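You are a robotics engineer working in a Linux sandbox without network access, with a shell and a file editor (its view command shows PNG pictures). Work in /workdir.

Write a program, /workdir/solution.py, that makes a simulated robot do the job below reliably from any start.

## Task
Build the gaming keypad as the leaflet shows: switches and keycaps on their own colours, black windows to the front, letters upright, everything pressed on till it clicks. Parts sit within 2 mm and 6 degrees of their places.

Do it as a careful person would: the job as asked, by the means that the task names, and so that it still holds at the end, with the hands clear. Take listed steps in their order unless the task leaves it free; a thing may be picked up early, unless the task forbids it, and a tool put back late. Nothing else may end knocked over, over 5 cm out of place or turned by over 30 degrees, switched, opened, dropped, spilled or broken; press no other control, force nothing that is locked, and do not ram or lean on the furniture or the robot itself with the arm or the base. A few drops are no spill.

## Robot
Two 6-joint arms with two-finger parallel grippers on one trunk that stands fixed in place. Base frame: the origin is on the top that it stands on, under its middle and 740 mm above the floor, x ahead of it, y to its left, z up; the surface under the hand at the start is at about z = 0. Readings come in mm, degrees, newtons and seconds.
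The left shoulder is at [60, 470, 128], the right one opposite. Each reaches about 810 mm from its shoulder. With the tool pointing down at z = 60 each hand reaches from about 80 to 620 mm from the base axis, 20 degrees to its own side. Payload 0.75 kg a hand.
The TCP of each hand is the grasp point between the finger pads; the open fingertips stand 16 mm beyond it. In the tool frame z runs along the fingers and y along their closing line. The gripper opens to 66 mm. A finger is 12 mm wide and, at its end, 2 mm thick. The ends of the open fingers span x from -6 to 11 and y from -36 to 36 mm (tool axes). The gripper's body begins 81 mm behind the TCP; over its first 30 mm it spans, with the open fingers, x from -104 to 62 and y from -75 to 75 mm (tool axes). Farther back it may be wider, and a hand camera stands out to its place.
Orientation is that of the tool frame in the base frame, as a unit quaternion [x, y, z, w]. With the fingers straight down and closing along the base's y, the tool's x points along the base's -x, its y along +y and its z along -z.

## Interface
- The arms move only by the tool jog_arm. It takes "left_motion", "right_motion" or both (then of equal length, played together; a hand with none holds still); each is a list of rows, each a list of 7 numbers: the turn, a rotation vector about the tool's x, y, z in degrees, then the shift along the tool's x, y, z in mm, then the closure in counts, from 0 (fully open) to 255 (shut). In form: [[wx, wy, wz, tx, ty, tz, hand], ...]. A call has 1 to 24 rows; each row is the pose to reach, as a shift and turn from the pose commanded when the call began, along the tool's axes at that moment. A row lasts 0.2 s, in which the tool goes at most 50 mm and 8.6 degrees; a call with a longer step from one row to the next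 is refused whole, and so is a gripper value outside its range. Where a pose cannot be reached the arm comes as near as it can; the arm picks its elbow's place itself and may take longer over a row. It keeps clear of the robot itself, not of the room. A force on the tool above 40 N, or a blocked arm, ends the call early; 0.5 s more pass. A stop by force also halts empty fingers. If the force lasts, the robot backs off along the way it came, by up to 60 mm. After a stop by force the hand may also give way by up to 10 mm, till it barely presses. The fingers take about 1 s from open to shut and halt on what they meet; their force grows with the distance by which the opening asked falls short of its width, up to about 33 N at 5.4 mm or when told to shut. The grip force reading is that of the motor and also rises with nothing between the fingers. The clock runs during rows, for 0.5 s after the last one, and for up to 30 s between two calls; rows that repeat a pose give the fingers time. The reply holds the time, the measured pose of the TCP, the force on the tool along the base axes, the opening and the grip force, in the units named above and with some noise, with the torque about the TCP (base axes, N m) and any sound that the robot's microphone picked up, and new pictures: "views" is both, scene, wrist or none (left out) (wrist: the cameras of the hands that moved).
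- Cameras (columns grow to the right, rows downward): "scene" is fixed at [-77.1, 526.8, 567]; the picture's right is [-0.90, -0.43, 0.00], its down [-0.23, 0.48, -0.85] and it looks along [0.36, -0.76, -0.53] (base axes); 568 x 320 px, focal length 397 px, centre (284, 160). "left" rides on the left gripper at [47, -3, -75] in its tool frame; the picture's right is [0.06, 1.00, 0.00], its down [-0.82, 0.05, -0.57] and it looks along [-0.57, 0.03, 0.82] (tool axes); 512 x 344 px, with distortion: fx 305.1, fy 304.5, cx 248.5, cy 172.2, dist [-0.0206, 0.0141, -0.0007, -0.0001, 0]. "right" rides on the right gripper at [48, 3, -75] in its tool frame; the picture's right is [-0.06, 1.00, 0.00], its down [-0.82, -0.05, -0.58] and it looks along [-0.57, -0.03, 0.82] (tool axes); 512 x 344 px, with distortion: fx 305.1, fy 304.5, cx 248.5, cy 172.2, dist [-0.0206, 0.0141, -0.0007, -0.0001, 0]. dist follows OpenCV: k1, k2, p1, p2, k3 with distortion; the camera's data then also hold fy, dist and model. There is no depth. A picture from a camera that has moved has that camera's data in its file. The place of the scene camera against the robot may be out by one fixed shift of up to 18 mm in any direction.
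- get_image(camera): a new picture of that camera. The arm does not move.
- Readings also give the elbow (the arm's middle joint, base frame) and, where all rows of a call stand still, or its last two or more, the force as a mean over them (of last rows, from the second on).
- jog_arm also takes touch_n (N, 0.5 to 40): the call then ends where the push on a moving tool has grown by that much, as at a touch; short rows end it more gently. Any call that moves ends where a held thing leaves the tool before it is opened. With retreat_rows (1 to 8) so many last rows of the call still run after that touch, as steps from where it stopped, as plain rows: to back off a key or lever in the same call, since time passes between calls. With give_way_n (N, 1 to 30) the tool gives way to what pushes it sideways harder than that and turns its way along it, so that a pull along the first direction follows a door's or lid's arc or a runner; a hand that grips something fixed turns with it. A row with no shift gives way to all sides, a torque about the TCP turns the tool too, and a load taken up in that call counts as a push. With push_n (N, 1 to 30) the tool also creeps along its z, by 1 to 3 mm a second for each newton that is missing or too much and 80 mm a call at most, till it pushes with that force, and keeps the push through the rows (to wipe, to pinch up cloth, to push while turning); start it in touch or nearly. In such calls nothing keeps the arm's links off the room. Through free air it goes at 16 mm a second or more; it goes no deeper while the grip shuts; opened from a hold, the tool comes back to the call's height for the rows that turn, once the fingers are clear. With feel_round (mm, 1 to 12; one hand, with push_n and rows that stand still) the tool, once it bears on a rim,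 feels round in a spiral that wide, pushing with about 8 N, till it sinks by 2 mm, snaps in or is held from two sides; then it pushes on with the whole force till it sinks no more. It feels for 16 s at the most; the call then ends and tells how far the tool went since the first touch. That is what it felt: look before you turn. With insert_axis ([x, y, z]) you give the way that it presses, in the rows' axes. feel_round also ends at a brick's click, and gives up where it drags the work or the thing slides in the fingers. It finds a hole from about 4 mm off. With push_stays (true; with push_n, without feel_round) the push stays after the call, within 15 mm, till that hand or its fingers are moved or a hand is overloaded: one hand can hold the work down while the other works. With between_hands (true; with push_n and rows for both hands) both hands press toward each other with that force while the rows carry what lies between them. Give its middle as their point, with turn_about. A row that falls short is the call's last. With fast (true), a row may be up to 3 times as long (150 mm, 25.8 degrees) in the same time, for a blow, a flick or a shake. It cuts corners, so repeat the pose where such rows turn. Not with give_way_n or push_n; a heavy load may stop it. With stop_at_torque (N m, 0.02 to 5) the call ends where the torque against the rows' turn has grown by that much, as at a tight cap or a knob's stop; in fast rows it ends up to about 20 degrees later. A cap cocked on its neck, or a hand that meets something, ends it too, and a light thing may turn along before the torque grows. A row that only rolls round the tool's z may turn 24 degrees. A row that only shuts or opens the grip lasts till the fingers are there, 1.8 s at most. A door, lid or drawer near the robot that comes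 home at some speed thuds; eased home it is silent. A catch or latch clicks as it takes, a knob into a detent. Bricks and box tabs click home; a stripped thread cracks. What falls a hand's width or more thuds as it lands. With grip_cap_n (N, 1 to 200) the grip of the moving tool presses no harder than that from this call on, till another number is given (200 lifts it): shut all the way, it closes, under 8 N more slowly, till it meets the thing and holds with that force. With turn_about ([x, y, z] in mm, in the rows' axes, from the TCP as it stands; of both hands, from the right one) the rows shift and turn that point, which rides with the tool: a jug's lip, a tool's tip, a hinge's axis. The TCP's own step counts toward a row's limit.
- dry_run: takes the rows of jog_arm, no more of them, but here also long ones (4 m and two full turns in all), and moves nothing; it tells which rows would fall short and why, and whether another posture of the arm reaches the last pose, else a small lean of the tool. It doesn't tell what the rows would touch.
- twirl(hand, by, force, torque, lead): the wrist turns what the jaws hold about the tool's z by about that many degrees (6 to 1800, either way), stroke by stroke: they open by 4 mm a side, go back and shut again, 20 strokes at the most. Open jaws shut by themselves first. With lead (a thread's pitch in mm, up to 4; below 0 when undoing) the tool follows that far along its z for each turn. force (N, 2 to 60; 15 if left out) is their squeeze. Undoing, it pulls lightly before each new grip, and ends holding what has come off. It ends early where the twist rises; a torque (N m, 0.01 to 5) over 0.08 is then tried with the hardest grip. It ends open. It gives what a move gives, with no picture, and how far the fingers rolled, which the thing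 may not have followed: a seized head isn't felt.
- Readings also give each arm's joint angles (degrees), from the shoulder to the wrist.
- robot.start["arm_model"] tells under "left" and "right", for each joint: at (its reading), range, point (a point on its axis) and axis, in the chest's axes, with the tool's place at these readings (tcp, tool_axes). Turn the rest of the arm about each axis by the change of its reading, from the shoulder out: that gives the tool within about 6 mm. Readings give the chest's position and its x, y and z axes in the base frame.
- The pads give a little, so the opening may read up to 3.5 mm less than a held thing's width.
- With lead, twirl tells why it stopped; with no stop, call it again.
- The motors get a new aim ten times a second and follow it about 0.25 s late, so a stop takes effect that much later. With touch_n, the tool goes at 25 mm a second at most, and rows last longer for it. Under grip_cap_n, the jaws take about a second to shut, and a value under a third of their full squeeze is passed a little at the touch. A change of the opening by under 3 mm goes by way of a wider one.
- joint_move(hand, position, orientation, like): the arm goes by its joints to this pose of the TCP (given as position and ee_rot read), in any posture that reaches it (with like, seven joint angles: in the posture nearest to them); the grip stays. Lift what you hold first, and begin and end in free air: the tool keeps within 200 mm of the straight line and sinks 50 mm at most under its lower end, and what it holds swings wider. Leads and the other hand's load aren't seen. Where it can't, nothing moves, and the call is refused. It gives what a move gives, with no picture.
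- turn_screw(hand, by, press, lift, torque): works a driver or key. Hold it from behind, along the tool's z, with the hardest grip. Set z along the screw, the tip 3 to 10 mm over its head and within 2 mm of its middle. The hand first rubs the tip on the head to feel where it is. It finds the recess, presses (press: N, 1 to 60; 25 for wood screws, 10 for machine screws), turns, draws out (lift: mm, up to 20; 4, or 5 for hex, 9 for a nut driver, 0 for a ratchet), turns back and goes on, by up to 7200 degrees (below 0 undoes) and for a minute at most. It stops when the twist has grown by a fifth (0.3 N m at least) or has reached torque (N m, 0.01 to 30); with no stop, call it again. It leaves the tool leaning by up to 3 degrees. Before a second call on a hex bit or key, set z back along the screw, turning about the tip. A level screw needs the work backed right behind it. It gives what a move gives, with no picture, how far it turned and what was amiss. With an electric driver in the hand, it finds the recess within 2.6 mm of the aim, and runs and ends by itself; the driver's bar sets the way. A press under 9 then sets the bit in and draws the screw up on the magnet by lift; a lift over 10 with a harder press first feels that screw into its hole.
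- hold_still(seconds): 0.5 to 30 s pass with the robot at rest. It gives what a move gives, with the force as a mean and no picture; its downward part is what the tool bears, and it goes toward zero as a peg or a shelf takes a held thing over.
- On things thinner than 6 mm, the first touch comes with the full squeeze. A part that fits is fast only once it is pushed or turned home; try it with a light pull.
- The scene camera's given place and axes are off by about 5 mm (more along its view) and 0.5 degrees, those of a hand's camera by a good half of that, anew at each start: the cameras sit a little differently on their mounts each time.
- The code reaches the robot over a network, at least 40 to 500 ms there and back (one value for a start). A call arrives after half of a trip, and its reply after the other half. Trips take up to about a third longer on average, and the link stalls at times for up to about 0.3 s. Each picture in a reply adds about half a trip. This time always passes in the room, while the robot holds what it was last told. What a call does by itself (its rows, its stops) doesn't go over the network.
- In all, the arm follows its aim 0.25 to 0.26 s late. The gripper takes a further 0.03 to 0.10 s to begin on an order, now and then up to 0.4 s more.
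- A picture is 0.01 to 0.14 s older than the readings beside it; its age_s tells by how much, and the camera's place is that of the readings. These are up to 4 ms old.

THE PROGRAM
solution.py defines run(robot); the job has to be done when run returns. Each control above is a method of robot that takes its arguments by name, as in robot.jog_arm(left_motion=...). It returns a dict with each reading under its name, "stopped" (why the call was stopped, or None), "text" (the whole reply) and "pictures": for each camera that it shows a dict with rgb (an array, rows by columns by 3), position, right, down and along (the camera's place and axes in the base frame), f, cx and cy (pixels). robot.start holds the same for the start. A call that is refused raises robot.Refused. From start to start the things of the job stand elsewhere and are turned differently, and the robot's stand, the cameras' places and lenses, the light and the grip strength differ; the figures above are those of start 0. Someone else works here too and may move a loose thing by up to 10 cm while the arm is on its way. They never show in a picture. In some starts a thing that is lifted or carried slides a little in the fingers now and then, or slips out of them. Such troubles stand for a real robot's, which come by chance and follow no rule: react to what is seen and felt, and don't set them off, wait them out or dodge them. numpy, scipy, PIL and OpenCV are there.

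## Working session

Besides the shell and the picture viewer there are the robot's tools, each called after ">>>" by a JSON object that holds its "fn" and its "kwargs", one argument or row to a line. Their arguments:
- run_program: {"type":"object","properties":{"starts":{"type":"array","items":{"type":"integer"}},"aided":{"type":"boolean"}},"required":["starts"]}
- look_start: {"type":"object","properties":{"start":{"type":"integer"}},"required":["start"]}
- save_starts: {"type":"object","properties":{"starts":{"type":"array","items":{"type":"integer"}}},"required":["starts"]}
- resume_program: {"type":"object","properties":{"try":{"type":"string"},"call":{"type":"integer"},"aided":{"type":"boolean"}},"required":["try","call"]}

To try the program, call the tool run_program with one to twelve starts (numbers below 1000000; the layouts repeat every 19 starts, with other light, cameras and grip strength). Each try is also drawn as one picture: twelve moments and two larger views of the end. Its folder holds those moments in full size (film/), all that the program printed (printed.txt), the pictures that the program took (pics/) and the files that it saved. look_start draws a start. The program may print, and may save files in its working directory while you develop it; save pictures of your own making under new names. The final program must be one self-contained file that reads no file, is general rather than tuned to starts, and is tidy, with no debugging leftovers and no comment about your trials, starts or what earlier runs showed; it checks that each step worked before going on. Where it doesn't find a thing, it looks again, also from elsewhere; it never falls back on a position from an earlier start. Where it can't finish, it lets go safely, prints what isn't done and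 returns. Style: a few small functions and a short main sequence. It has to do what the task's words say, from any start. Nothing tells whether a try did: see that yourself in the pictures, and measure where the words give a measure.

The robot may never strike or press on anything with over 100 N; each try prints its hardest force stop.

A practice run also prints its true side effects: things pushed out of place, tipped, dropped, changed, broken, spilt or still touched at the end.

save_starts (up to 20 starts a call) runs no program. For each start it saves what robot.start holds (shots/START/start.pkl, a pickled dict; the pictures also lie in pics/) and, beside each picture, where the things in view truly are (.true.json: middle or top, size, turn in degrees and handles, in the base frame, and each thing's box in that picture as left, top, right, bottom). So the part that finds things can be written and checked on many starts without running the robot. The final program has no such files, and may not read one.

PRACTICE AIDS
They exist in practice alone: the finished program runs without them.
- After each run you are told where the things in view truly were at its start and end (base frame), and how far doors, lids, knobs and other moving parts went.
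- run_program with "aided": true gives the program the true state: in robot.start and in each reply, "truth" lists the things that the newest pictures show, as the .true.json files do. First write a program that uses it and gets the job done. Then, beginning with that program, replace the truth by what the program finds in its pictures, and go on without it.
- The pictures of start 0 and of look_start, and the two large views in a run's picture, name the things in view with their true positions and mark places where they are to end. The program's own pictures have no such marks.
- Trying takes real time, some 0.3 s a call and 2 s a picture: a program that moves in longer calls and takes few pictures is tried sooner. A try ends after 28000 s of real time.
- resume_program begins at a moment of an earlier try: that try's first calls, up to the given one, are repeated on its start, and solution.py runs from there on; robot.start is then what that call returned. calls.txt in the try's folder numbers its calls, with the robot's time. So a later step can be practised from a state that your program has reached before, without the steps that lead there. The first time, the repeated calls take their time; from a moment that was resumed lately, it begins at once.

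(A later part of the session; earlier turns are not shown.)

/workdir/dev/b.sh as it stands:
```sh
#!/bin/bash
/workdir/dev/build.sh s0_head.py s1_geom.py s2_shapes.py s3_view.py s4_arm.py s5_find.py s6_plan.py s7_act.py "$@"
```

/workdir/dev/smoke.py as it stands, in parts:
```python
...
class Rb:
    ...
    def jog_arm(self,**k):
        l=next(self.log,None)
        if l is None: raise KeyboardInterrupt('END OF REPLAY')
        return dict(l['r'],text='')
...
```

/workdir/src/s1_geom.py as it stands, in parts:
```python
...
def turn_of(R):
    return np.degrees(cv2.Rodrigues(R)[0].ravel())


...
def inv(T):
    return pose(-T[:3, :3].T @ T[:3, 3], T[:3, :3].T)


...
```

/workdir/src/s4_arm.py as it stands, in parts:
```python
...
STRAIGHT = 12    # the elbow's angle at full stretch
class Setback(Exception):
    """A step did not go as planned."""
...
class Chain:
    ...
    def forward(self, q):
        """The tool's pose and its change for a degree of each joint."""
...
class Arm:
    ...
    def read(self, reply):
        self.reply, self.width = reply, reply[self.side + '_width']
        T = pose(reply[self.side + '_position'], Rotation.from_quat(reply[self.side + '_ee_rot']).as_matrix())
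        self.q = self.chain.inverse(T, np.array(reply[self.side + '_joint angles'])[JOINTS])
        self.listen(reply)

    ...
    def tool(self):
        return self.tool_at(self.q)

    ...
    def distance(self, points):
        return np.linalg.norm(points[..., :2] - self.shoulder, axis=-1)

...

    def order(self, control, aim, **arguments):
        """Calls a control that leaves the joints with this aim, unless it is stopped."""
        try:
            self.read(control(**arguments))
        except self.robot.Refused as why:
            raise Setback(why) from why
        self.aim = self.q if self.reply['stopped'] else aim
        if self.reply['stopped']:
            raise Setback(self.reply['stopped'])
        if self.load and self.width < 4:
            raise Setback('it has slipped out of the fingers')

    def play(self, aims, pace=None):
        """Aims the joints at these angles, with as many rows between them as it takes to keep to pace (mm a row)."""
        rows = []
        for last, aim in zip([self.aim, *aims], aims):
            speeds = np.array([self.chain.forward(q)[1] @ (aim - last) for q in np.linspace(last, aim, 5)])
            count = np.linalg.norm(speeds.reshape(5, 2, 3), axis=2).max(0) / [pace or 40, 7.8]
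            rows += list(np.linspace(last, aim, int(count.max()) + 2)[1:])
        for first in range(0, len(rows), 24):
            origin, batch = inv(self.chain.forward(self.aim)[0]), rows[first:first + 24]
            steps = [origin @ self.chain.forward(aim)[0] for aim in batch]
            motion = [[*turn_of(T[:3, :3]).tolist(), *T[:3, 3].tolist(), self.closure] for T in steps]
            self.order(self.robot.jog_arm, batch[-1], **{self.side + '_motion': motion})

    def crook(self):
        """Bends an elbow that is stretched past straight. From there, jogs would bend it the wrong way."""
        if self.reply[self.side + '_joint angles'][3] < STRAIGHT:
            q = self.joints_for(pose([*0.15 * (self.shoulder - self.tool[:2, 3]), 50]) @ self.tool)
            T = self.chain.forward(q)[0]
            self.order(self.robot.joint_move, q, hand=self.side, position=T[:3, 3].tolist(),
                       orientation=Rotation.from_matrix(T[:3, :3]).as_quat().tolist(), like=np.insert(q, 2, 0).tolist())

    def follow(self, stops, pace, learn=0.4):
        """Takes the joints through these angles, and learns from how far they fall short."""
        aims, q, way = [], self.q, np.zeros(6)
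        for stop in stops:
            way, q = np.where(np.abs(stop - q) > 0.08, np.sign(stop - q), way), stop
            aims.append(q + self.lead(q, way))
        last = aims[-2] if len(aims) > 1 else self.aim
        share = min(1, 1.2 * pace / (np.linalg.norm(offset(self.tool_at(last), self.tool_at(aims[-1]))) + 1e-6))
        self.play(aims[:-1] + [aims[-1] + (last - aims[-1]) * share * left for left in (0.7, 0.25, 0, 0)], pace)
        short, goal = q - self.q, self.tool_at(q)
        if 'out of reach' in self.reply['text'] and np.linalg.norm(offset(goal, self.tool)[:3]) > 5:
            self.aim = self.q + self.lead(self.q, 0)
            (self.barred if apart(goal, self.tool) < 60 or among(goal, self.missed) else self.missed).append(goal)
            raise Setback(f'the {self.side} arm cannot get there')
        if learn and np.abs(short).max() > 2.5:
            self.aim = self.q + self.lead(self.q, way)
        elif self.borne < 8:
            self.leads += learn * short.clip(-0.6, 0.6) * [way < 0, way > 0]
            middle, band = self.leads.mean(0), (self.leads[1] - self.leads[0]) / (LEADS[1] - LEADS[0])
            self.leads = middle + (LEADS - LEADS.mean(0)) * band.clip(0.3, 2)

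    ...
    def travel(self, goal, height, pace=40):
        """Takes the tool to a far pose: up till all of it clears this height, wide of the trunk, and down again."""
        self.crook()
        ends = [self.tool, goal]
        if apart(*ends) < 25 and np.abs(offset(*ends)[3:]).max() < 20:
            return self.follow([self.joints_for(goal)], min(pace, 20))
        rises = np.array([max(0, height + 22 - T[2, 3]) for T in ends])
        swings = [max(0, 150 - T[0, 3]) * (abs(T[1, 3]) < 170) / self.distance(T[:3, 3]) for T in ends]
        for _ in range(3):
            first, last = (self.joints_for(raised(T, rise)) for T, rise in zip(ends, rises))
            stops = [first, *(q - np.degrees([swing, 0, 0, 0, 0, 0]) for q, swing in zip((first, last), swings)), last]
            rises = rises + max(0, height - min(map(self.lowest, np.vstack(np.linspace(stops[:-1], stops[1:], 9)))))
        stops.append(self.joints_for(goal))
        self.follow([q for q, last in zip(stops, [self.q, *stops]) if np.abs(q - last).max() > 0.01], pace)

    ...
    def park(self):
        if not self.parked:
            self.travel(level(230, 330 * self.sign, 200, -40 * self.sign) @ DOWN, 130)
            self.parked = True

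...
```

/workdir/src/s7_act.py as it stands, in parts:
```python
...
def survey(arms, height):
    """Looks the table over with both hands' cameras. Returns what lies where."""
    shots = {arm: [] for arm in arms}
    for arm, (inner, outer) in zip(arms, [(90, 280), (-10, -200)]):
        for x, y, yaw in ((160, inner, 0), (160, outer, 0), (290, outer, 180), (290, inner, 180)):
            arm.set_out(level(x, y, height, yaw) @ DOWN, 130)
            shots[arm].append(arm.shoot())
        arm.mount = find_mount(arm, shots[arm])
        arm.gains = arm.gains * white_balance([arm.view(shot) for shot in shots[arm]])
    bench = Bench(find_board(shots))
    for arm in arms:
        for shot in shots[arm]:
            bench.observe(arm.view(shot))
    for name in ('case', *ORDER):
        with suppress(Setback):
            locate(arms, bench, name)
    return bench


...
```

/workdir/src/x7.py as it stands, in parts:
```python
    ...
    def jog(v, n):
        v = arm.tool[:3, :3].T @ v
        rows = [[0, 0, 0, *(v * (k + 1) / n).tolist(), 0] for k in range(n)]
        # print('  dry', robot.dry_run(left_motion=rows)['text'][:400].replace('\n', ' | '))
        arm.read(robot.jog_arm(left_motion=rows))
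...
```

```bash
cd /workdir; cat dev/ed.py; python3 - <<'E'
exec(open('dev/ed.py').read())
import re
p='src/s4_arm.py'; s=open(p).read()
a=s.index("    def crook(self):"); b=s.index("    def follow(")
s=s[:a]+'''    def crook(self):
        """Bends an elbow that is stretched past straight. It only passes through while the wrist swings along."""
        if self.reply[self.side + '_joint angles'][3] < STRAIGHT:
            swing, roll = self.q[[0, 5]]
            self.play([np.array([swing, 42, STRAIGHT + bend, 0, wrist, roll]) for bend, wrist in ((-4, 80), (9, 118))])

'''+s[b:]
assert s.count("        self.crook()\n")==2
s=s.replace("        self.crook()\n","")
s=s.replace("        if not self.parked:\n","        if not self.parked:\n            self.crook()\n")
a=s.index("    def order("); b=s.index("    def play(")
s=s[:a]+'''    def jog(self, aims):
        """Aims the joints at these angles, one row each."""
        origin = inv(self.chain.forward(self.aim)[0])
        steps = [origin @ self.chain.forward(aim)[0] for aim in aims]
        motion = [[*turn_of(T[:3, :3]).tolist(), *T[:3, 3].tolist(), self.closure] for T in steps]
        try:
            self.read(self.robot.jog_arm(**{self.side + '_motion': motion}))
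        except self.robot.Refused as why:
            raise Setback(why) from why
        self.aim = self.q if self.reply['stopped'] else aims[-1]
        if self.reply['stopped']:
            raise Setback(self.reply['stopped'])
        if self.load and self.width < 4:
            raise Setback('it has slipped out of the fingers')

'''+s[b:]
a=s.index("            origin, batch = inv("); b=s.index("\n    def crook")
s=s[:a]+"            self.jog(rows[first:first + 24])\n"+s[b:]
open(p,'w').write(s)
p='src/s7_act.py'; s=open(p).read()
s=s.replace('''    shots = {arm: [] for arm in arms}
''','''    shots = {arm: [] for arm in arms}
    for arm in sorted(arms, key=lambda arm: arm.distance(arm.tool[:3, 3])):
        arm.park()
''')
open(p,'w').write(s)
E
sed -n 143,172p src/s4_arm.py; cat dev/smoke.py
```

```text
def sub(f,a,b,n=1):
    s=open('/workdir/src/'+f).read(); assert s.count(a)>=1,(f,a); open('/workdir/src/'+f,'w').write(s.replace(a,b) if n==0 else s.replace(a,b,n))
def between(f,a,b,new):
    s=open('/workdir/src/'+f).read(); i=s.index(a); j=s.index(b,i) if b else len(s); open('/workdir/src/'+f,'w').write(s[:i]+new+s[j:])
        motion = [[*turn_of(T[:3, :3]).tolist(), *T[:3, 3].tolist(), self.closure] for T in steps]
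        try:
            self.read(self.robot.jog_arm(**{self.side + '_motion': motion}))
        except self.robot.Refused as why:
            raise Setback(why) from why
        self.aim = self.q if self.reply['stopped'] else aims[-1]
        if self.reply['stopped']:
            raise Setback(self.reply['stopped'])
        if self.load and self.width < 4:
            raise Setback('it has slipped out of the fingers')

    def play(self, aims, pace=None):
        """Aims the joints at these angles, with as many rows between them as it takes to keep to pace (mm a row)."""
        rows = []
        for last, aim in zip([self.aim, *aims], aims):
            speeds = np.array([self.chain.forward(q)[1] @ (aim - last) for q in np.linspace(last, aim, 5)])
            count = np.linalg.norm(speeds.reshape(5, 2, 3), axis=2).max(0) / [pace or 40, 7.8]
            rows += list(np.linspace(last, aim, int(count.max()) + 2)[1:])
        for first in range(0, len(rows), 24):
            self.jog(rows[first:first + 24])

    def crook(self):
        """Bends an elbow that is stretched past straight. It only passes through while the wrist swings along."""
        if self.reply[self.side + '_joint angles'][3] < STRAIGHT:
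            swing, roll = self.q[[0, 5]]
            self.play([np.array([swing, 42, STRAIGHT + bend, 0, wrist, roll]) for bend, wrist in ((-4, 80), (9, 118))])

    def follow(self, stops, pace, learn=0.4):
        """Takes the joints through these angles, and learns from how far they fall short."""
        aims, q, way = [], self.q, np.zeros(6)
# smoke.py RUN:START calls : runs the built solution.py against the logged replies of a try
import sys, glob, pickle, os, importlib.util
r,st=sys.argv[1].split(':'); D=pickle.load(open(glob.glob('/workdir/runs/%03d_start%s/log.pkl'%(int(r),st))[0],'rb')); N=int(sys.argv[2])
spec=importlib.util.spec_from_file_location('sol','/workdir/solution.py'); m=importlib.util.module_from_spec(spec); spec.loader.exec_module(m)
class Rb:
    class Refused(Exception): pass
    start=D['start']; log=iter(D['log'][2:N]); shots=iter(D['shots'])
    def jog_arm(self,**k):
        l=next(self.log,None)
        if l is None: raise KeyboardInterrupt('END OF REPLAY')
        return dict(l['r'],text='')
    joint_move=jog_arm
    def get_image(self,camera): return {'pictures':{camera:next(self.shots)['shot'][0]}}
os.makedirs('/tmp/smoke',exist_ok=True); os.chdir('/tmp/smoke')
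try: m.run(Rb())
except KeyboardInterrupt as e: print(e)
```

```bash
cd /workdir; python3 - <<'E'
p='dev/smoke.py'; s=open(p).read()
s=s.replace("log=iter(D['log'][2:N]);","log={a+'_motion':iter([l for l in ([D['log'][0]]*(int(r)<=30)+D['log'][2:N]) if l['side']==a]) for a in ('left','right')};")
s=s.replace("l=next(self.log,None)","l=next(self.log[next(iter(k))],None)")
open(p,'w').write(s)
E
dev/b.sh dbg.py; time python3 dev/smoke.py 27:203 110 | tail -5; head -20 /tmp/smoke/events.txt | cut -c1-150
```

```text
built
    if l is None: raise KeyboardInterrupt('END OF REPLAY')
                  ^^^^^^^^^^^^^^^^^^^^^^^^^^^^^^^^^^^^^^^^
KeyboardInterrupt: END OF REPLAY

t 340 cpu 88 shots 34 calls 111
   6.4 #0 call 4 left [158.4 88.1 189.2 y-0.0 t0.6] w 66.2
   9.5 #1 call 6 left [160.6 279.8 189.7 y-0.1 t0.5] w 66.2
  17.2 #2 call 9 left [289.3 279.7 192.4 y-179.8 t0.7] w 66.2
  20.3 #3 call 11 left [293.0 92.4 190.0 y-179.8 t0.7] w 66.2
  20.3     fit keypad [-1.1 0.3 1.8 y0.4 t0.1] 0.71/246 
  20.3     fit keypad [-1.1 0.3 1.8 y0.3 t0.1] 0.71/246 
  20.3     fit keypad [-1.1 0.3 1.8 y0.4 t0.1] 0.63/246 
  20.3     fit keypad [-1.1 0.3 1.8 y0.3 t0.1] 0.72/246 
  29.6 #4 call 14 right [161.2 -12.5 188.0 y-0.0 t1.0] w 66.0
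  32.7 #5 call 16 right [160.6 -199.4 189.7 y0.2 t0.7] w 66.0
  40.4 #6 call 19 right [288.1 -199.6 191.2 y179.9 t0.3] w 66.0
  43.5 #7 call 21 right [289.0 -10.5 188.4 y179.8 t0.6] w 66.0
  43.5     fit keypad [-0.8 -1.9 1.2 y0.3 t0.4] 0.71/246 
  43.5     fit keypad [-0.8 -1.8 1.2 y0.3 t0.4] 0.71/246 
  43.5     fit keypad [-0.8 -1.8 1.2 y0.3 t0.4] 0.69/246 
  43.5     fit keypad [-0.8 -1.8 1.2 y0.3 t0.4] 0.71/246 
  43.5     fit frame [277.5 143.4 15.6 y-89.5 t0.7] 0.88/388 
  43.5     fit case [457.4 157.4 8.5 y7.9 t13.5] 0.09/894 
  43.5     fit frame [278.7 141.0 14.9 y-90.6 t3.2] 0.73/76 
  43.5     fit frame [275.8 139.4 8.3 y-89.3 t7.8] 0.56/368 
real	1m15.766s
user	1m28.059s
sys	0m1.169s
```

>>> {"fn": "run_program", "kwargs": {
  "starts": [209,208,211,1919,1921,226,227,228,229,230,231,232]
}}

```text
start 209: the program ran to its end; ended at 876 s after 443 calls; force stops 0; side effects: none; picture: runs/039_start209/film.png
truly, at the start (base frame, mm): keypad case middle [188.0, -46.0, 20.0], turned -70.0 degrees; red key switch middle [228.0, 162.0, 14.0], turned -91.0 degrees; yellow key switch middle [265.0, 152.0, 14.0], turned -85.0 degrees; green key switch middle [227.0, 72.0, 14.0], turned -91.0 degrees; blue key switch middle [274.0, 93.0, 14.0], turned -91.0 degrees; white key switch middle [227.0, 117.0, 14.0], turned -91.0 degrees; red keycap middle [257.0, -176.0, 11.0], turned -136.0 degrees; yellow keycap middle [224.0, -148.0, 11.0], turned -91.0 degrees; green keycap middle [270.0, -216.0, 11.0], turned -91.0 degrees; blue keycap middle [208.0, -240.0, 11.0], turned 57.0 degrees; white keycap middle [223.0, -193.0, 11.0], turned -91.0 degrees; keypad top frame middle [324.0, -39.0, 17.0], turned -91.0 degrees; volume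 knob middle [110.0, -32.0, 8.0], turned 43.0 degrees; small beige work board middle [280.0, -39.0, 7.0], turned -91.0 degrees; keypad leaflet middle [513.0, -55.0, 133.0], turned -95.0 degrees; red t-shirt middle [463.0, 313.0, 44.0]
truly, at the end (base frame, mm): keypad case middle [223.0, -37.0, 23.0], turned -91.0 degrees; green key switch middle [224.0, -25.0, 25.0], turned -92.0 degrees; blue key switch middle [223.0, -44.0, 25.0], turned -92.0 degrees; white key switch middle [223.0, -63.0, 25.0], turned -91.0 degrees; red keycap middle [224.0, 13.0, 34.0], turned -91.0 degrees; yellow keycap middle [224.0, -6.0, 34.0], turned -92.0 degrees; green keycap middle [224.0, -25.0, 34.0], turned -91.0 degrees; blue keycap middle [223.0, -44.0, 34.0], turned -90.0 degrees; white keycap middle [223.0, -63.0, 34.0], turned -90.0 degrees; keypad top frame middle [223.0, -37.0, 26.0], turned -91.0 degrees; volume knob middle [222.0, -87.0, 38.0], turned -152.0 degrees; red t-shirt middle [463.0, 313.0, 44.0]; blue plug middle [229.0, -556.0, 6.0], turned 90.0 degrees; small beige work board middle [280.0, -39.0, 7.0], turned -91.0 degrees; keypad leaflet middle [513.0, -55.0, 133.0], turned -95.0 degrees
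295 blue switch: stopped in row 8 (left hand): the held thing left the tool; the commanded pose is now the measured one
876 the keypad is built
t 876 cpu 131 shots 98 calls 347

start 208: the program ran to its end; ended at 915 s after 450 calls; force stops 0; side effects: none; picture: runs/039_start208/film.png
truly, at the start (base frame, mm): keypad case middle [112.0, -28.0, 17.0], turned -99.0 degrees; red key switch middle [223.0, 309.0, 14.0], turned -91.0 degrees; yellow key switch middle [270.0, 285.0, 14.0], turned -91.0 degrees; green key switch middle [222.0, 219.0, 14.0], turned -91.0 degrees; blue key switch middle [269.0, 240.0, 14.0], turned -91.0 degrees; white key switch middle [223.0, 264.0, 14.0], turned -91.0 degrees; red keycap middle [266.0, -24.0, 11.0], turned -91.0 degrees; yellow keycap middle [219.0, -1.0, 11.0], turned -91.0 degrees; green keycap middle [265.0, -69.0, 11.0], turned -91.0 degrees; keypad top frame middle [320.0, 108.0, 17.0], turned -91.0 degrees; volume knob middle [127.0, -186.0, 8.0], turned -159.0 degrees; small beige work board middle [276.0, 108.0, 7.0], turned -91.0 degrees; keypad leaflet middle [523.0, 132.0, 133.0], turned -91.0 degrees; blue power lead middle [371.0, -426.0, 3.0]; yellow power lead middle [409.0, -502.0, 3.0]; red t-shirt middle [463.0, 463.0, 44.0]
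truly, at the end (base frame, mm): keypad case middle [124.0, 7.0, 17.0], turned -91.0 degrees; red keycap middle [124.0, 57.0, 28.0], turned -91.0 degrees; yellow keycap middle [124.0, 38.0, 28.0], turned -90.0 degrees; green keycap middle [124.0, 19.0, 28.0], turned -89.0 degrees; blue keycap middle [124.0, 0.0, 28.0], turned -91.0 degrees; white keycap middle [124.0, -19.0, 28.0], turned -94.0 degrees; keypad top frame middle [124.0, 7.0, 20.0], turned -91.0 degrees; volume knob middle [123.0, -43.0, 32.0], turned -147.0 degrees; blue plug middle [229.0, -406.0, 6.0], turned 90.0 degrees; blue plug middle [229.0, -446.0, 6.0], turned 90.0 degrees; yellow plug middle [229.0, -482.0, 6.0], turned 90.0 degrees; blue power lead middle [371.0, -426.0, 3.0]; yellow plug middle [229.0, -522.0, 6.0], turned 90.0 degrees; red t-shirt middle [463.0, 463.0, 44.0]; small beige work board middle [276.0, 108.0, 7.0], turned -91.0 degrees; modular power supply middle [310.0, -605.0, 76.0], turned -90.0 degrees
369 white switch: stopped in row 9 (left hand): the held thing left the tool; the commanded pose is now the measured one
915 the keypad is built
t 915 cpu 208 shots 102 calls 350

start 211: the program ran to its end; ended at 901 s after 441 calls; force stops 0; side effects: none; picture: runs/039_start211/film.png
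truly, at the start (base frame, mm): keypad case middle [91.0, 217.0, 17.0], turned -45.0 degrees; red key switch middle [225.0, 300.0, 14.0], turned -90.0 degrees; yellow key switch middle [272.0, 277.0, 14.0], turned -90.0 degrees; green key switch middle [241.0, 215.0, 14.0], turned 9.0 degrees; blue key switch middle [272.0, 232.0, 14.0], turned -90.0 degrees; white key switch middle [225.0, 255.0, 14.0], turned -90.0 degrees; red keycap middle [285.0, -42.0, 11.0], turned 16.0 degrees; yellow keycap middle [225.0, -10.0, 11.0], turned -90.0 degrees; green keycap middle [291.0, -92.0, 11.0], turned -148.0 degrees; blue keycap middle [225.0, -100.0, 11.0], turned -90.0 degrees; white keycap middle [225.0, -55.0, 11.0], turned -90.0 degrees; keypad top frame middle [324.0, 100.0, 17.0], turned -90.0 degrees; volume knob middle [366.0, -35.0, 11.0], turned -120.0 degrees; small beige work board middle [280.0, 100.0, 7.0], turned -90.0 degrees; keypad leaflet middle [493.0, 102.0, 133.0], turned -92.0 degrees; red t-shirt middle [463.0, 462.0, 44.0]
truly, at the end (base frame, mm): keypad case middle [121.0, -3.0, 17.0], turned -90.0 degrees; red keycap middle [122.0, 47.0, 28.0], turned -91.0 degrees; yellow keycap middle [122.0, 27.0, 28.0], turned -90.0 degrees; green keycap middle [122.0, 8.0, 28.0], turned -92.0 degrees; blue keycap middle [121.0, -11.0, 28.0], turned -92.0 degrees; white keycap middle [121.0, -30.0, 28.0], turned -91.0 degrees; keypad top frame middle [121.0, -3.0, 20.0], turned -90.0 degrees; volume knob middle [121.0, -53.0, 32.0], turned 143.0 degrees; blue plug middle [229.0, -406.0, 6.0], turned 90.0 degrees; blue power lead middle [371.0, -426.0, 3.0]; small beige work board middle [280.0, 100.0, 7.0], turned -90.0 degrees; red t-shirt middle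 [463.0, 462.0, 44.0]; yellow power lead middle [408.0, -502.0, 3.0]; keypad leaflet middle [498.0, 101.0, 133.0], turned -91.0 degrees
901 the keypad is built
t 901 cpu 150 shots 99 calls 344

start 1919: the program ran to its end; ended at 754 s after 417 calls; force stops 0; side effects: none; picture: runs/039_start1919/film.png
truly, at the start (base frame, mm): keypad case middle [188.0, -46.0, 20.0], turned -70.0 degrees; red key switch middle [228.0, 162.0, 14.0], turned -91.0 degrees; yellow key switch middle [265.0, 152.0, 14.0], turned -85.0 degrees; green key switch middle [227.0, 72.0, 14.0], turned -91.0 degrees; blue key switch middle [274.0, 93.0, 14.0], turned -91.0 degrees; white key switch middle [227.0, 117.0, 14.0], turned -91.0 degrees; red keycap middle [257.0, -176.0, 11.0], turned -136.0 degrees; yellow keycap middle [224.0, -148.0, 11.0], turned -91.0 degrees; green keycap middle [270.0, -216.0, 11.0], turned -91.0 degrees; blue keycap middle [208.0, -240.0, 11.0], turned 57.0 degrees; white keycap middle [223.0, -193.0, 11.0], turned -91.0 degrees; keypad top frame middle [324.0, -40.0, 17.0], turned -91.0 degrees; volume knob middle [110.0, -32.0, 8.0], turned 43.0 degrees; small beige work board middle [280.0, -39.0, 7.0], turned -91.0 degrees; keypad leaflet middle [513.0, -55.0, 133.0], turned -95.0 degrees; blue power lead middle [371.0, -576.0, 3.0]
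truly, at the end (base frame, mm): keypad case middle [224.0, -34.0, 23.0], turned -91.0 degrees; green key switch middle [224.0, -23.0, 25.0], turned -92.0 degrees; blue key switch middle [223.0, -42.0, 25.0], turned -91.0 degrees; white key switch middle [223.0, -61.0, 25.0], turned -91.0 degrees; red keycap middle [225.0, 15.0, 34.0], turned -92.0 degrees; yellow keycap middle [224.0, -4.0, 34.0], turned -91.0 degrees; green keycap middle [224.0, -23.0, 34.0], turned -92.0 degrees; blue keycap middle [223.0, -42.0, 34.0], turned -92.0 degrees; white keycap middle [223.0, -61.0, 34.0], turned -90.0 degrees; keypad top frame middle [224.0, -34.0, 26.0], turned -92.0 degrees; volume knob middle [222.0, -84.0, 38.0], turned -145.0 degrees; red t-shirt middle [463.0, 312.0, 44.0]; blue power lead middle [371.0, -576.0, 3.0]; small beige work board middle [280.0, -39.0, 7.0], turned -91.0 degrees; yellow plug middle [229.0, -632.0, 6.0], turned 90.0 degrees; yellow plug middle [229.0, -672.0, 6.0], turned 90.0 degrees
502 green cap: the fingers closed to 0.1 mm and do not hold the green cap
754 the keypad is built
t 754 cpu 126 shots 92 calls 327

start 1921: the program ran to its end; ended at 1270 s after 592 calls; force stops 0; side effects: none; picture: runs/039_start1921/film.png
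truly, at the start (base frame, mm): keypad case middle [91.0, 217.0, 17.0], turned -45.0 degrees; red key switch middle [225.0, 300.0, 14.0], turned -90.0 degrees; yellow key switch middle [272.0, 277.0, 14.0], turned -90.0 degrees; green key switch middle [241.0, 215.0, 14.0], turned 9.0 degrees; blue key switch middle [272.0, 232.0, 14.0], turned -90.0 degrees; white key switch middle [225.0, 255.0, 14.0], turned -90.0 degrees; red keycap middle [285.0, -42.0, 11.0], turned 16.0 degrees; yellow keycap middle [225.0, -10.0, 11.0], turned -90.0 degrees; green keycap middle [291.0, -92.0, 11.0], turned -148.0 degrees; blue keycap middle [225.0, -100.0, 11.0], turned -90.0 degrees; white keycap middle [225.0, -55.0, 11.0], turned -90.0 degrees; keypad top frame middle [324.0, 100.0, 17.0], turned -90.0 degrees; volume knob middle [366.0, -35.0, 11.0], turned -120.0 degrees; small beige work board middle [280.0, 100.0, 7.0], turned -90.0 degrees; keypad leaflet middle [493.0, 102.0, 133.0], turned -92.0 degrees; red t-shirt middle [463.0, 462.0, 44.0]
truly, at the end (base frame, mm): keypad case middle [118.0, 15.0, 17.0], turned -90.0 degrees; red keycap middle [118.0, 65.0, 28.0], turned -91.0 degrees; yellow keycap middle [118.0, 46.0, 28.0], turned -91.0 degrees; green keycap middle [118.0, 27.0, 28.0], turned -90.0 degrees; blue keycap middle [118.0, 8.0, 28.0], turned -91.0 degrees; white keycap middle [118.0, -11.0, 28.0], turned -91.0 degrees; keypad top frame middle [118.0, 15.0, 20.0], turned -90.0 degrees; volume knob middle [118.0, -35.0, 32.0], turned 119.0 degrees; blue plug middle [229.0, -406.0, 6.0], turned 90.0 degrees; blue plug middle [229.0, -446.0, 6.0], turned 90.0 degrees; yellow plug middle [229.0, -482.0, 6.0], turned 90.0 degrees; blue power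 lead middle [371.0, -426.0, 3.0]; yellow plug middle [229.0, -522.0, 6.0], turned 90.0 degrees; small beige work board middle [280.0, 100.0, 7.0], turned -90.0 degrees; modular power supply middle [310.0, -605.0, 76.0], turned -90.0 degrees; red t-shirt middle [463.0, 462.0, 44.0]
97 red switch: stopped in row 12 (left hand): the held thing left the tool; the commanded pose is now the measured one
166 red switch: stopped in row 8 (left hand): the held thing left the tool; the commanded pose is now the measured one
427 red switch: the fingers closed to 2.6 mm and do not hold the red switch
470 red switch: stopped in row 10 (right hand): the held thing left the tool; the commanded pose is now the measured one
1127 knob: the knob is not where it was seen
1270 the keypad is built
t 1270 cpu 257 shots 143 calls 451

start 226: the program ran to its end; ended at 616 s after 358 calls; force stops 0; side effects: none; picture: runs/039_start226/film.png
truly, at the start (base frame, mm): keypad case middle [96.0, 235.0, 17.0], turned -160.0 degrees; red key switch middle [184.0, 144.0, 14.0], turned -95.0 degrees; yellow key switch middle [229.0, 117.0, 14.0], turned -95.0 degrees; green key switch middle [177.0, 54.0, 14.0], turned -95.0 degrees; blue key switch middle [226.0, 73.0, 14.0], turned -95.0 degrees; white key switch middle [192.0, 104.0, 14.0], turned -126.0 degrees; red keycap middle [205.0, -191.0, 11.0], turned -95.0 degrees; yellow keycap middle [160.0, -165.0, 11.0], turned -95.0 degrees; green keycap middle [201.0, -235.0, 11.0], turned -95.0 degrees; blue keycap middle [153.0, -255.0, 11.0], turned -95.0 degrees; white keycap middle [156.0, -210.0, 11.0], turned -95.0 degrees; keypad top frame middle [267.0, -63.0, 17.0], turned -95.0 degrees; volume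 knob middle [170.0, -131.0, 14.0], turned -141.0 degrees; keypad leaflet middle [479.0, -103.0, 133.0], turned -89.0 degrees; red t-shirt middle [413.0, 312.0, 44.0]; small beige work board middle [223.0, -60.0, 7.0], turned -95.0 degrees
truly, at the end (base frame, mm): keypad case middle [109.0, -37.0, 17.0], turned -94.0 degrees; green key switch middle [110.0, -25.0, 19.0], turned -95.0 degrees; blue key switch middle [108.0, -44.0, 19.0], turned -96.0 degrees; white key switch middle [107.0, -63.0, 19.0], turned -95.0 degrees; red keycap middle [113.0, 13.0, 28.0], turned -94.0 degrees; yellow keycap middle [111.0, -6.0, 28.0], turned -94.0 degrees; green keycap middle [110.0, -25.0, 28.0], turned -95.0 degrees; blue keycap middle [108.0, -44.0, 28.0], turned -95.0 degrees; white keycap middle [107.0, -63.0, 28.0], turned -95.0 degrees; keypad top frame middle [109.0, -37.0, 20.0], turned -94.0 degrees; volume knob middle [105.0, -86.0, 32.0], turned -127.0 degrees; red t-shirt middle [413.0, 312.0, 44.0]; blue power lead middle [321.0, -576.0, 3.0]; small beige work board middle [223.0, -60.0, 7.0], turned -95.0 degrees; keypad leaflet middle [479.0, -103.0, 133.0], turned -89.0 degrees
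616 the keypad is built
t 616 cpu 115 shots 84 calls 276

start 227: the program ran to its end; ended at 1267 s after 611 calls; force stops 0; side effects: none; picture: runs/039_start227/film.png
truly, at the start (base frame, mm): keypad case middle [111.0, -28.0, 17.0], turned -100.0 degrees; red key switch middle [223.0, 309.0, 14.0], turned -91.0 degrees; yellow key switch middle [270.0, 285.0, 14.0], turned -91.0 degrees; green key switch middle [222.0, 219.0, 14.0], turned -91.0 degrees; blue key switch middle [269.0, 240.0, 14.0], turned -91.0 degrees; white key switch middle [223.0, 264.0, 14.0], turned -91.0 degrees; red keycap middle [266.0, -24.0, 11.0], turned -91.0 degrees; yellow keycap middle [219.0, -1.0, 11.0], turned -91.0 degrees; green keycap middle [265.0, -69.0, 11.0], turned -91.0 degrees; blue keycap middle [218.0, -91.0, 11.0], turned -91.0 degrees; white keycap middle [218.0, -46.0, 11.0], turned -91.0 degrees; keypad top frame middle [320.0, 108.0, 17.0], turned -91.0 degrees; volume knob middle [127.0, -186.0, 8.0], turned -159.0 degrees; keypad leaflet middle [523.0, 132.0, 133.0], turned -91.0 degrees; small beige work board middle [276.0, 108.0, 7.0], turned -91.0 degrees; blue power lead middle [371.0, -426.0, 3.0]
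truly, at the end (base frame, mm): keypad case middle [122.0, 10.0, 17.0], turned -90.0 degrees; red keycap middle [122.0, 60.0, 28.0], turned -90.0 degrees; yellow keycap middle [122.0, 41.0, 28.0], turned -90.0 degrees; green keycap middle [122.0, 21.0, 28.0], turned -90.0 degrees; blue keycap middle [121.0, 2.0, 28.0], turned -91.0 degrees; white keycap middle [121.0, -17.0, 28.0], turned -93.0 degrees; keypad top frame middle [122.0, 10.0, 20.0], turned -91.0 degrees; volume knob middle [121.0, -40.0, 32.0], turned -146.0 degrees; blue plug middle [229.0, -406.0, 6.0], turned 90.0 degrees; blue plug middle [229.0, -446.0, 6.0], turned 90.0 degrees; yellow plug middle [229.0, -482.0, 6.0], turned 90.0 degrees; blue power lead middle [371.0, -426.0, 3.0]; yellow plug middle [229.0, -522.0, 6.0], turned 90.0 degrees; small beige work board middle [276.0, 108.0, 7.0], turned -91.0 degrees; red t-shirt middle [463.0, 462.0, 44.0]; yellow power lead middle [408.0, -502.0, 3.0]
141 red switch: stopped in row 13 (left hand): the held thing left the tool; the commanded pose is now the measured one
348 red switch: stopped in row 23 (left hand): the held thing left the tool; the commanded pose is now the measured one
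575 green switch: stopped in row 12 (left hand): the held thing left the tool; the commanded pose is now the measured one
746 white switch: stopped in row 11 (left hand): the held thing left the tool; the commanded pose is now the measured one
1267 the keypad is built
t 1267 cpu 221 shots 134 calls 479

start 228: the program ran to its end; ended at 808 s after 422 calls; force stops 0; side effects: none; picture: runs/039_start228/film.png
truly, at the start (base frame, mm): keypad case middle [188.0, -46.0, 20.0], turned -70.0 degrees; red key switch middle [228.0, 162.0, 14.0], turned -91.0 degrees; yellow key switch middle [265.0, 152.0, 14.0], turned -85.0 degrees; green key switch middle [227.0, 72.0, 14.0], turned -91.0 degrees; blue key switch middle [274.0, 93.0, 14.0], turned -91.0 degrees; white key switch middle [227.0, 117.0, 14.0], turned -91.0 degrees; red keycap middle [257.0, -176.0, 11.0], turned -136.0 degrees; yellow keycap middle [224.0, -148.0, 11.0], turned -91.0 degrees; green keycap middle [270.0, -216.0, 11.0], turned -91.0 degrees; blue keycap middle [208.0, -240.0, 11.0], turned 57.0 degrees; white keycap middle [223.0, -193.0, 11.0], turned -91.0 degrees; keypad top frame middle [324.0, -39.0, 17.0], turned -91.0 degrees; volume knob middle [110.0, -32.0, 8.0], turned 43.0 degrees; keypad leaflet middle [513.0, -55.0, 133.0], turned -95.0 degrees; small beige work board middle [280.0, -39.0, 7.0], turned -91.0 degrees; red t-shirt middle [463.0, 313.0, 44.0]
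truly, at the end (base frame, mm): keypad case middle [222.0, -46.0, 23.0], turned -91.0 degrees; red key switch middle [223.0, 4.0, 25.0], turned -92.0 degrees; yellow key switch middle [223.0, -15.0, 25.0], turned -92.0 degrees; green key switch middle [222.0, -34.0, 25.0], turned -92.0 degrees; blue key switch middle [222.0, -53.0, 25.0], turned -91.0 degrees; white key switch middle [222.0, -72.0, 25.0], turned -91.0 degrees; red keycap middle [223.0, 4.0, 34.0], turned -91.0 degrees; yellow keycap middle [223.0, -15.0, 34.0], turned -91.0 degrees; green keycap middle [222.0, -34.0, 34.0], turned -91.0 degrees; blue keycap middle [222.0, -53.0, 34.0], turned -91.0 degrees; white keycap middle [222.0, -72.0, 34.0], turned -91.0 degrees; keypad top frame middle [222.0, -46.0, 26.0], turned -91.0 degrees; volume knob middle [221.0, -96.0, 38.0], turned -166.0 degrees; red t-shirt middle [463.0, 313.0, 44.0]; blue plug middle [229.0, -556.0, 6.0], turned 90.0 degrees; blue plug middle [229.0, -596.0, 6.0], turned 90.0 degrees
808 the keypad is built
t 808 cpu 114 shots 93 calls 331

start 229: the program ran to its end; ended at 975 s after 472 calls; force stops 0; side effects: none; picture: runs/039_start229/film.png
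truly, at the start (base frame, mm): keypad case middle [107.0, 77.0, 17.0], turned -104.0 degrees; red key switch middle [225.0, 300.0, 14.0], turned -90.0 degrees; yellow key switch middle [286.0, 282.0, 14.0], turned -78.0 degrees; green key switch middle [225.0, 210.0, 14.0], turned -90.0 degrees; blue key switch middle [272.0, 232.0, 14.0], turned -90.0 degrees; white key switch middle [225.0, 255.0, 14.0], turned -90.0 degrees; red keycap middle [272.0, -32.0, 11.0], turned -90.0 degrees; yellow keycap middle [225.0, -10.0, 11.0], turned -90.0 degrees; green keycap middle [272.0, -77.0, 11.0], turned -90.0 degrees; blue keycap middle [225.0, -100.0, 11.0], turned -90.0 degrees; white keycap middle [225.0, -55.0, 11.0], turned -90.0 degrees; keypad top frame middle [324.0, 100.0, 17.0], turned -90.0 degrees; volume knob middle [270.0, -178.0, 8.0], turned 50.0 degrees; small beige work board middle [280.0, 100.0, 7.0], turned -90.0 degrees; keypad leaflet middle [517.0, 79.0, 133.0], turned -90.0 degrees; blue plug middle [229.0, -406.0, 6.0], turned 90.0 degrees
truly, at the end (base frame, mm): keypad case middle [128.0, -11.0, 17.0], turned -90.0 degrees; red keycap middle [128.0, 39.0, 28.0], turned -90.0 degrees; yellow keycap middle [128.0, 20.0, 28.0], turned -89.0 degrees; green keycap middle [128.0, 1.0, 28.0], turned -90.0 degrees; blue keycap middle [128.0, -18.0, 28.0], turned -91.0 degrees; white keycap middle [128.0, -37.0, 28.0], turned -93.0 degrees; keypad top frame middle [128.0, -11.0, 20.0], turned -90.0 degrees; volume knob middle [128.0, -61.0, 32.0], turned 47.0 degrees; blue plug middle [229.0, -406.0, 6.0], turned 90.0 degrees; blue plug middle [229.0, -446.0, 6.0], turned 90.0 degrees; yellow plug middle [229.0, -482.0, 6.0], turned 90.0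 degrees; blue power lead middle [371.0, -426.0, 3.0]; yellow plug middle [229.0, -522.0, 6.0], turned 90.0 degrees; small beige work board middle [280.0, 100.0, 7.0], turned -90.0 degrees; yellow power lead middle [408.0, -502.0, 3.0]; modular power supply middle [310.0, -605.0, 76.0], turned -90.0 degrees
127 red switch: stopped in row 6 (left hand): the held thing left the tool; the commanded pose is now the measured one
425 white switch: stopped in row 15 (left hand): the held thing left the tool; the commanded pose is now the measured one
595 yellow cap: the yellow cap is not where it was seen
637 yellow cap: the yellow cap is not where it was seen
975 the keypad is built
t 975 cpu 190 shots 108 calls 366

start 230: the program ran to its end; ended at 906 s after 450 calls; force stops 0; side effects: none; picture: runs/039_start230/film.png
truly, at the start (base frame, mm): keypad case middle [91.0, 217.0, 17.0], turned -45.0 degrees; red key switch middle [225.0, 300.0, 14.0], turned -90.0 degrees; yellow key switch middle [272.0, 277.0, 14.0], turned -90.0 degrees; green key switch middle [241.0, 215.0, 14.0], turned 9.0 degrees; blue key switch middle [272.0, 232.0, 14.0], turned -90.0 degrees; white key switch middle [225.0, 255.0, 14.0], turned -90.0 degrees; red keycap middle [285.0, -42.0, 11.0], turned 16.0 degrees; yellow keycap middle [225.0, -10.0, 11.0], turned -90.0 degrees; green keycap middle [291.0, -92.0, 11.0], turned -148.0 degrees; blue keycap middle [225.0, -100.0, 11.0], turned -90.0 degrees; white keycap middle [225.0, -55.0, 11.0], turned -90.0 degrees; keypad top frame middle [324.0, 100.0, 17.0], turned -90.0 degrees; volume knob middle [366.0, -35.0, 11.0], turned -120.0 degrees; small beige work board middle [280.0, 100.0, 7.0],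 turned -90.0 degrees; red t-shirt middle [463.0, 462.0, 44.0]; keypad leaflet middle [493.0, 102.0, 133.0], turned -92.0 degrees
truly, at the end (base frame, mm): keypad case middle [121.0, 4.0, 17.0], turned -90.0 degrees; red keycap middle [121.0, 54.0, 28.0], turned -89.0 degrees; yellow keycap middle [121.0, 35.0, 28.0], turned -90.0 degrees; green keycap middle [121.0, 16.0, 28.0], turned -91.0 degrees; blue keycap middle [121.0, -3.0, 28.0], turned -90.0 degrees; white keycap middle [121.0, -22.0, 28.0], turned -90.0 degrees; keypad top frame middle [121.0, 4.0, 20.0], turned -90.0 degrees; volume knob middle [121.0, -46.0, 32.0], turned 133.0 degrees; blue plug middle [229.0, -406.0, 6.0], turned 90.0 degrees; blue plug middle [229.0, -446.0, 6.0], turned 90.0 degrees; yellow plug middle [229.0, -482.0, 6.0], turned 90.0 degrees; blue power lead middle [371.0, -426.0, 3.0]; yellow plug middle [229.0, -522.0, 6.0], turned 90.0 degrees; small beige work board middle [280.0, 100.0, 7.0], turned -90.0 degrees; red t-shirt middle [463.0, 462.0, 44.0]; yellow power lead middle [408.0, -502.0, 3.0]
742 knob: the knob is not where it was seen
906 the keypad is built
t 906 cpu 173 shots 101 calls 351

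start 231: the program ran to its end; ended at 706 s after 401 calls; force stops 0; side effects: none; picture: runs/039_start231/film.png
truly, at the start (base frame, mm): keypad case middle [243.0, 56.0, 23.0], turned -89.0 degrees; red key switch middle [222.0, 255.0, 14.0], turned -89.0 degrees; yellow key switch middle [269.0, 233.0, 14.0], turned -89.0 degrees; green key switch middle [224.0, 165.0, 14.0], turned -89.0 degrees; blue key switch middle [270.0, 188.0, 14.0], turned -89.0 degrees; white key switch middle [208.0, 214.0, 14.0], turned -9.0 degrees; red keycap middle [277.0, -76.0, 11.0], turned -89.0 degrees; yellow keycap middle [228.0, -42.0, 11.0], turned 96.0 degrees; green keycap middle [278.0, -121.0, 11.0], turned -89.0 degrees; blue keycap middle [231.0, -145.0, 11.0], turned -89.0 degrees; white keycap middle [213.0, -105.0, 11.0], turned -148.0 degrees; keypad top frame middle [325.0, 57.0, 17.0], turned -89.0 degrees; volume knob middle [280.0, 150.0, 14.0], turned 176.0 degrees; small beige work board middle [281.0, 56.0, 7.0], turned -89.0 degrees; keypad leaflet middle [528.0, 74.0, 133.0], turned -96.0 degrees; red t-shirt middle [463.0, 413.0, 44.0]
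truly, at the end (base frame, mm): keypad case middle [116.0, 5.0, 17.0], turned -89.0 degrees; red keycap middle [115.0, 55.0, 28.0], turned -88.0 degrees; yellow keycap middle [115.0, 36.0, 28.0], turned -89.0 degrees; green keycap middle [116.0, 17.0, 28.0], turned -90.0 degrees; blue keycap middle [116.0, -2.0, 28.0], turned -90.0 degrees; white keycap middle [117.0, -21.0, 28.0], turned -88.0 degrees; keypad top frame middle [116.0, 5.0, 20.0], turned -89.0 degrees; volume knob middle [117.0, -45.0, 32.0], turned 160.0 degrees; blue plug middle [229.0, -456.0, 6.0], turned 90.0 degrees; blue plug middle [229.0, -496.0, 6.0], turned 90.0 degrees; yellow plug middle [229.0, -532.0, 6.0], turned 90.0 degrees; blue power lead middle [371.0, -476.0, 3.0]; red t-shirt middle [463.0, 413.0, 44.0]; yellow plug middle [229.0, -572.0, 6.0], turned 90.0 degrees; small beige work board middle [282.0, 56.0, 7.0], turned -89.0 degrees; yellow power lead middle [409.0, -552.0, 3.0]
706 the keypad is built
t 706 cpu 115 shots 92 calls 311

start 232: the program ran to its end; ended at 858 s after 424 calls; force stops 0; side effects: none; picture: runs/039_start232/film.png
truly, at the start (base frame, mm): keypad case middle [101.0, 108.0, 17.0], turned 26.0 degrees; red key switch middle [227.0, 197.0, 14.0], turned -92.0 degrees; yellow key switch middle [273.0, 173.0, 14.0], turned -92.0 degrees; green key switch middle [235.0, 121.0, 14.0], turned 18.0 degrees; blue key switch middle [272.0, 128.0, 14.0], turned -92.0 degrees; white key switch middle [226.0, 152.0, 14.0], turned -92.0 degrees; red keycap middle [264.0, -136.0, 11.0], turned -92.0 degrees; yellow keycap middle [218.0, -113.0, 11.0], turned -92.0 degrees; green keycap middle [263.0, -181.0, 11.0], turned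 -92.0 degrees; blue keycap middle [215.0, -203.0, 11.0], turned -92.0 degrees; white keycap middle [216.0, -158.0, 11.0], turned -92.0 degrees; keypad top frame middle [320.0, -6.0, 17.0], turned -92.0 degrees; volume knob middle [238.0, -4.0, 14.0], turned 170.0 degrees; keypad leaflet middle [488.0, 40.0, 133.0], turned -93.0 degrees; small beige work board middle [276.0, -4.0, 7.0], turned -92.0 degrees; red t-shirt middle [463.0, 363.0, 44.0]
truly, at the end (base frame, mm): keypad case middle [121.0, -7.0, 17.0], turned -92.0 degrees; green key switch middle [121.0, 5.0, 19.0], turned -93.0 degrees; blue key switch middle [121.0, -14.0, 19.0], turned -93.0 degrees; white key switch middle [120.0, -33.0, 19.0], turned -92.0 degrees; red keycap middle [123.0, 43.0, 28.0], turned -92.0 degrees; yellow keycap middle [122.0, 24.0, 28.0], turned -91.0 degrees; green keycap middle [121.0, 5.0, 28.0], turned -93.0 degrees; blue keycap middle [121.0, -14.0, 28.0], turned -91.0 degrees; white keycap middle [120.0, -33.0, 28.0], turned -93.0 degrees; keypad top frame middle [121.0, -7.0, 20.0], turned -92.0 degrees; volume knob middle [119.0, -57.0, 32.0], turned -178.0 degrees; blue plug middle [229.0, -506.0, 6.0], turned 90.0 degrees; blue plug middle [229.0, -546.0, 6.0], turned 90.0 degrees; blue power lead middle [371.0, -526.0, 3.0]; yellow plug middle [229.0, -582.0, 6.0], turned 90.0 degrees; yellow plug middle [229.0, -622.0, 6.0], turned 90.0 degrees
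282 green switch: stopped in row 9 (left hand): the held thing left the tool; the commanded pose is now the measured one
858 the keypad is built
t 858 cpu 128 shots 95 calls 331
```

```bash
cd /workdir; grep -n "LEAFLET" src/s*.py; cat src/s5_find.py | sed -n 1,140p
```

```text
src/s5_find.py:102:LEAFLET = np.array([[x, 95 + 0.73 * z, z] for x in range(-300, 301, 12) for z in range(0, 270, 12)])
src/s5_find.py:220:        return carry(inv(self.board), T[:3, 3])[1] > LEAFLET[0, 1]
src/s5_find.py:246:        return np.vstack([self.points(*but), FOOT, carry(self.board, LEAFLET)])
src/s6_plan.py:231:                if arm.reaches(T) and body_room(T, carry(bench.board, LEAFLET)) > 15:
# ---------------------------------------------------------------- getting one's bearings

def in_area(points):
    return (points[..., 0] > 0) & (points[..., 0] < 450) & (np.abs(points[..., 1]) < 420)


def find_mount(arm, shots):
    """Where the camera sits on the hand, from the open fingers in its pictures."""
    steps, mount = [], MOUNTS[arm.side]
    guesses = [pose(mount[:3, 2] * depth) for depth in range(-20, 21, 2)]
    for picture, _, width in shots:
        view, fingers = View(picture, mount), Shape(finger_faces(width, False))
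        sight = view.best(fingers, guesses, 44, (5, 5, 5, 0.3, 0.3, 0.3))
        if sight.score > 0.5:
            steps.append(offset(sight.pose, pose()))
    if not steps:
        raise Setback(f'the {arm.side} camera does not show its fingers clearly')
    return inv(moved(pose(), np.median(steps, axis=0))) @ mount


def white_balance(views):
    """The gains that bring white halfway between the cool table and the warm board."""
    colours = []
    for view in views:
        pixels = pixels_of(view.open)[::7]
        u, v = pixels[in_area(view.on_level(pixels, 0))].T
        colours.append(cv2.blur(view.rgb, (5, 5))[v, u])
    rgb = np.vstack(colours)
    rgb = rgb[(rgb.min(1) > 0.55 * rgb.max(1)) & (rgb.min(1) > 50) & (rgb.max(1) < 245)]
    warm = warmth(rgb) > np.percentile(warmth(rgb), [10, 90]).mean()
    white = np.median(rgb[warm], axis=0) + np.median(rgb[~warm], axis=0)
    return white.mean() / white


def board_pixels(view):
    """The pixels that show the board, and those on its rim."""
    rgb = blurred(view.rgb, 1.2)
    warm, plain = warmth(rgb), view.open & (rgb.min(-1) > 0.65 * rgb.max(-1)) & (rgb.min(-1) > 55)
    board, table = (grown(grown(plain & (sign * warm > 0.03), -4), 4) for sign in (1, -1))
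    rim = (warm > 0) & grown(warm <= 0, 1) & grown(board, 5) & grown(table, 5) & view.open
    return [pixels[in_area(view.on_level(pixels, 6))] for pixels in (pixels_of(board), pixels_of(rim)[::3])]


def inside(T, size, points):
    """How far inside the rim of a rectangle at T these points lie."""
    return (size / 2 - np.abs(carry(inv(T), points)[..., :2])).min(-1)


def over_board(board, points):
    return inside(board, BOARD, points)


def find_board(shots):
    """The board's pose. Its rim also tells by how much the joints of both arms read wrong."""
    grid, rims = np.zeros((120, 220), bool), []
    for arm in shots:
        for shot in shots[arm]:
            view = arm.view(shot)
            board, rim = board_pixels(view)
            grid[tuple((view.on_level(board, 6)[:, :2] // 4 + [0, 110]).astype(int).T)] = True
            rims.append((arm, shot[1], view, rim))
    cells = np.argwhere(grown(grown(grown(grid, 2), -8), 6)) * 4.0 + [2, -438]
    if len(cells) < 2000:
        raise Setback('the board is not to be seen')
    along = np.linalg.eigh(np.cov(cells.T))[1][:, 1]

    def misses(x, scale):
        board, gaps = level(x[0], x[1], 0, x[2]), []
        for arm, error in zip(shots, x[3:].reshape(2, 6)):
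            arm.error = error
        for arm, q, view, rim in rims:
            view.eye = arm.tool_at(q) @ arm.mount
            gaps.extend(np.maximum(*(over_board(board, view.on_level(rim, z)) for z in (1, 6))))
        return np.r_[np.sign(gaps) * scale * np.sqrt(np.log1p(np.square(gaps) / scale ** 2)),
                     x[3:] * np.tile([4, 4, 4, 2, 2, 2], 2)]

    x = np.r_[np.percentile(cells, [3, 97], axis=0).mean(0), np.degrees(np.arctan2(*along[::-1])) % 180 - 180, [0] * 12]
    for scale in (15, 4, 1.5):
        x = least_squares(misses, x, args=(scale,), max_nfev=15).x
    if np.median(np.abs(misses(x, 1.5))) > 1:
        raise Setback('the rim of the board is unclear')
    return level(x[0], x[1], 0, x[2])


# ---------------------------------------------------------------- finding the parts

SLABS = ('case', 'frame')
SMALL = [name for name in ORDER if name not in SLABS]
GRID = np.insert(np.mgrid[-33:450:1.5, -420:420:1.5].transpose(1, 2, 0), 2, 10, axis=2)
CLEAR = np.all([np.linalg.norm(GRID[..., :2] - middle, axis=-1) > radius
                for middle, radius in (((0, 0), 44), ((-30, 0), 70), ((60, 470), 150), ((60, -470), 150))], axis=0)

LOOSE = (5, 5, 2, 5, 5, 10)
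UPRIGHT = [[(0, 0)]]    # groups of ways in which a switch or cap may lie, each way a tilt and a roll
TIPPED = [[(80, 0)], [(97, 0)], [(117, 0)], [(152, 0)], [(180, 0)]]
ASKEW = [[(25, 0), (50, 0), (30, 45), (60, 45)], [(95, 45), (130, 45), (135, 0)]]
LEANING = [pose(R=turn(tilt)) for tilt in ([25, 0, 0], [-25, 0, 0], [0, 12, 0], [0, -12, 0])]
HOLE = Shape([(at_height(disc(6)[::-1], 0), 'dark', np.zeros(3))], 0.7)
UPENDED = pose([0, 0, 14.6], turn([180, 0, 0]))
FOOT = at_height(np.vstack([disc(d, sides=40) for d in (40, 70, 100)]), 45)
# Points to keep clear of, in the board's axes
LEAFLET = np.array([[x, 95 + 0.73 * z, z] for x in range(-300, 301, 12) for z in range(0, 270, 12)])
RIM = at_height(np.linspace(box(*BOARD), np.roll(box(*BOARD), 1, 0), 120).reshape(-1, 2), 2)
RESTS = at_height(np.mgrid[-66:67:6, 20:69:6].reshape(2, -1).T, 13)


def spots(view):
    """The pixels at which something small stands out from what lies round it."""
    odd = np.abs((view.smooth + 20) / (view.ground + 20) - 1).max(-1)
    pixels = view.project(GRID).astype(np.float32)
    near = np.linalg.norm(GRID - view.eye[:3, 3], axis=-1) < 1.75 * view.eye[2, 3] + 30
    odd = cv2.remap((ramp(odd, 0.03, 0.2) * view.open).astype(np.float32), pixels, None, cv2.INTER_LINEAR) * near
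    peaks = blurred(odd, 4) - blurred(odd, 12)
    return pixels[(peaks == cv2.dilate(peaks, np.ones((9, 9)))) & (peaks > 0.17) & near & CLEAR]


def names_at(view, pixel, radius):
    """The small parts whose colour shows round a pixel."""
    patch = cv2.getRectSubPix(view.rgb, (2 * radius + 1,) * 2, tuple(map(float, pixel)))
    shares = {colour: likeness(patch, colour).mean() for colour in COLOURS}
    shares['white'] = shares['knob'] = (shares['white'] - 0.7) * (np.median(patch) > 65)
    return [name for name in SMALL if shares[name.split()[0]] > 0.06]


def lying_at(view, name, pixel, floor, tilt, yaws, roll=0):
    """The poses of a small part, rolled about its own z and then tilted, whose middle shows at a pixel."""
    T = pose(R=turn([tilt, 0, 0])) @ level(*-SHAPES[name].middle, roll)
    middle = view.on_level(pixel, floor - carry(T, SHAPES[name].corners)[:, 2].min())
    return [level(*middle, yaw) @ T for yaw in yaws]


def best_spin(view, name, T):
    """The best sight of a switch or cap among its quarter turns. Tipped ones are rare, and white ones not dark."""
    sights = []
    for spin in (0, 90, 180, 270):
        sight = view.fit(SHAPES[name], T @ level(0, 0, 0, spin), (1, 1, 0.5, 2, 2, 3), view.known, reaches=(3, 2))
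        look, light = view.resemblance(SHAPES[name], sight.pose)
        doubt = 0.1 * (tilt_of(T) > 50) + 0.6 * ramp(light, 0.85, 0.55) * ('white' in name)
        sights.append(sight._replace(look=look - doubt))
    return max(sights, key=lambda sight: sight.trust)
```

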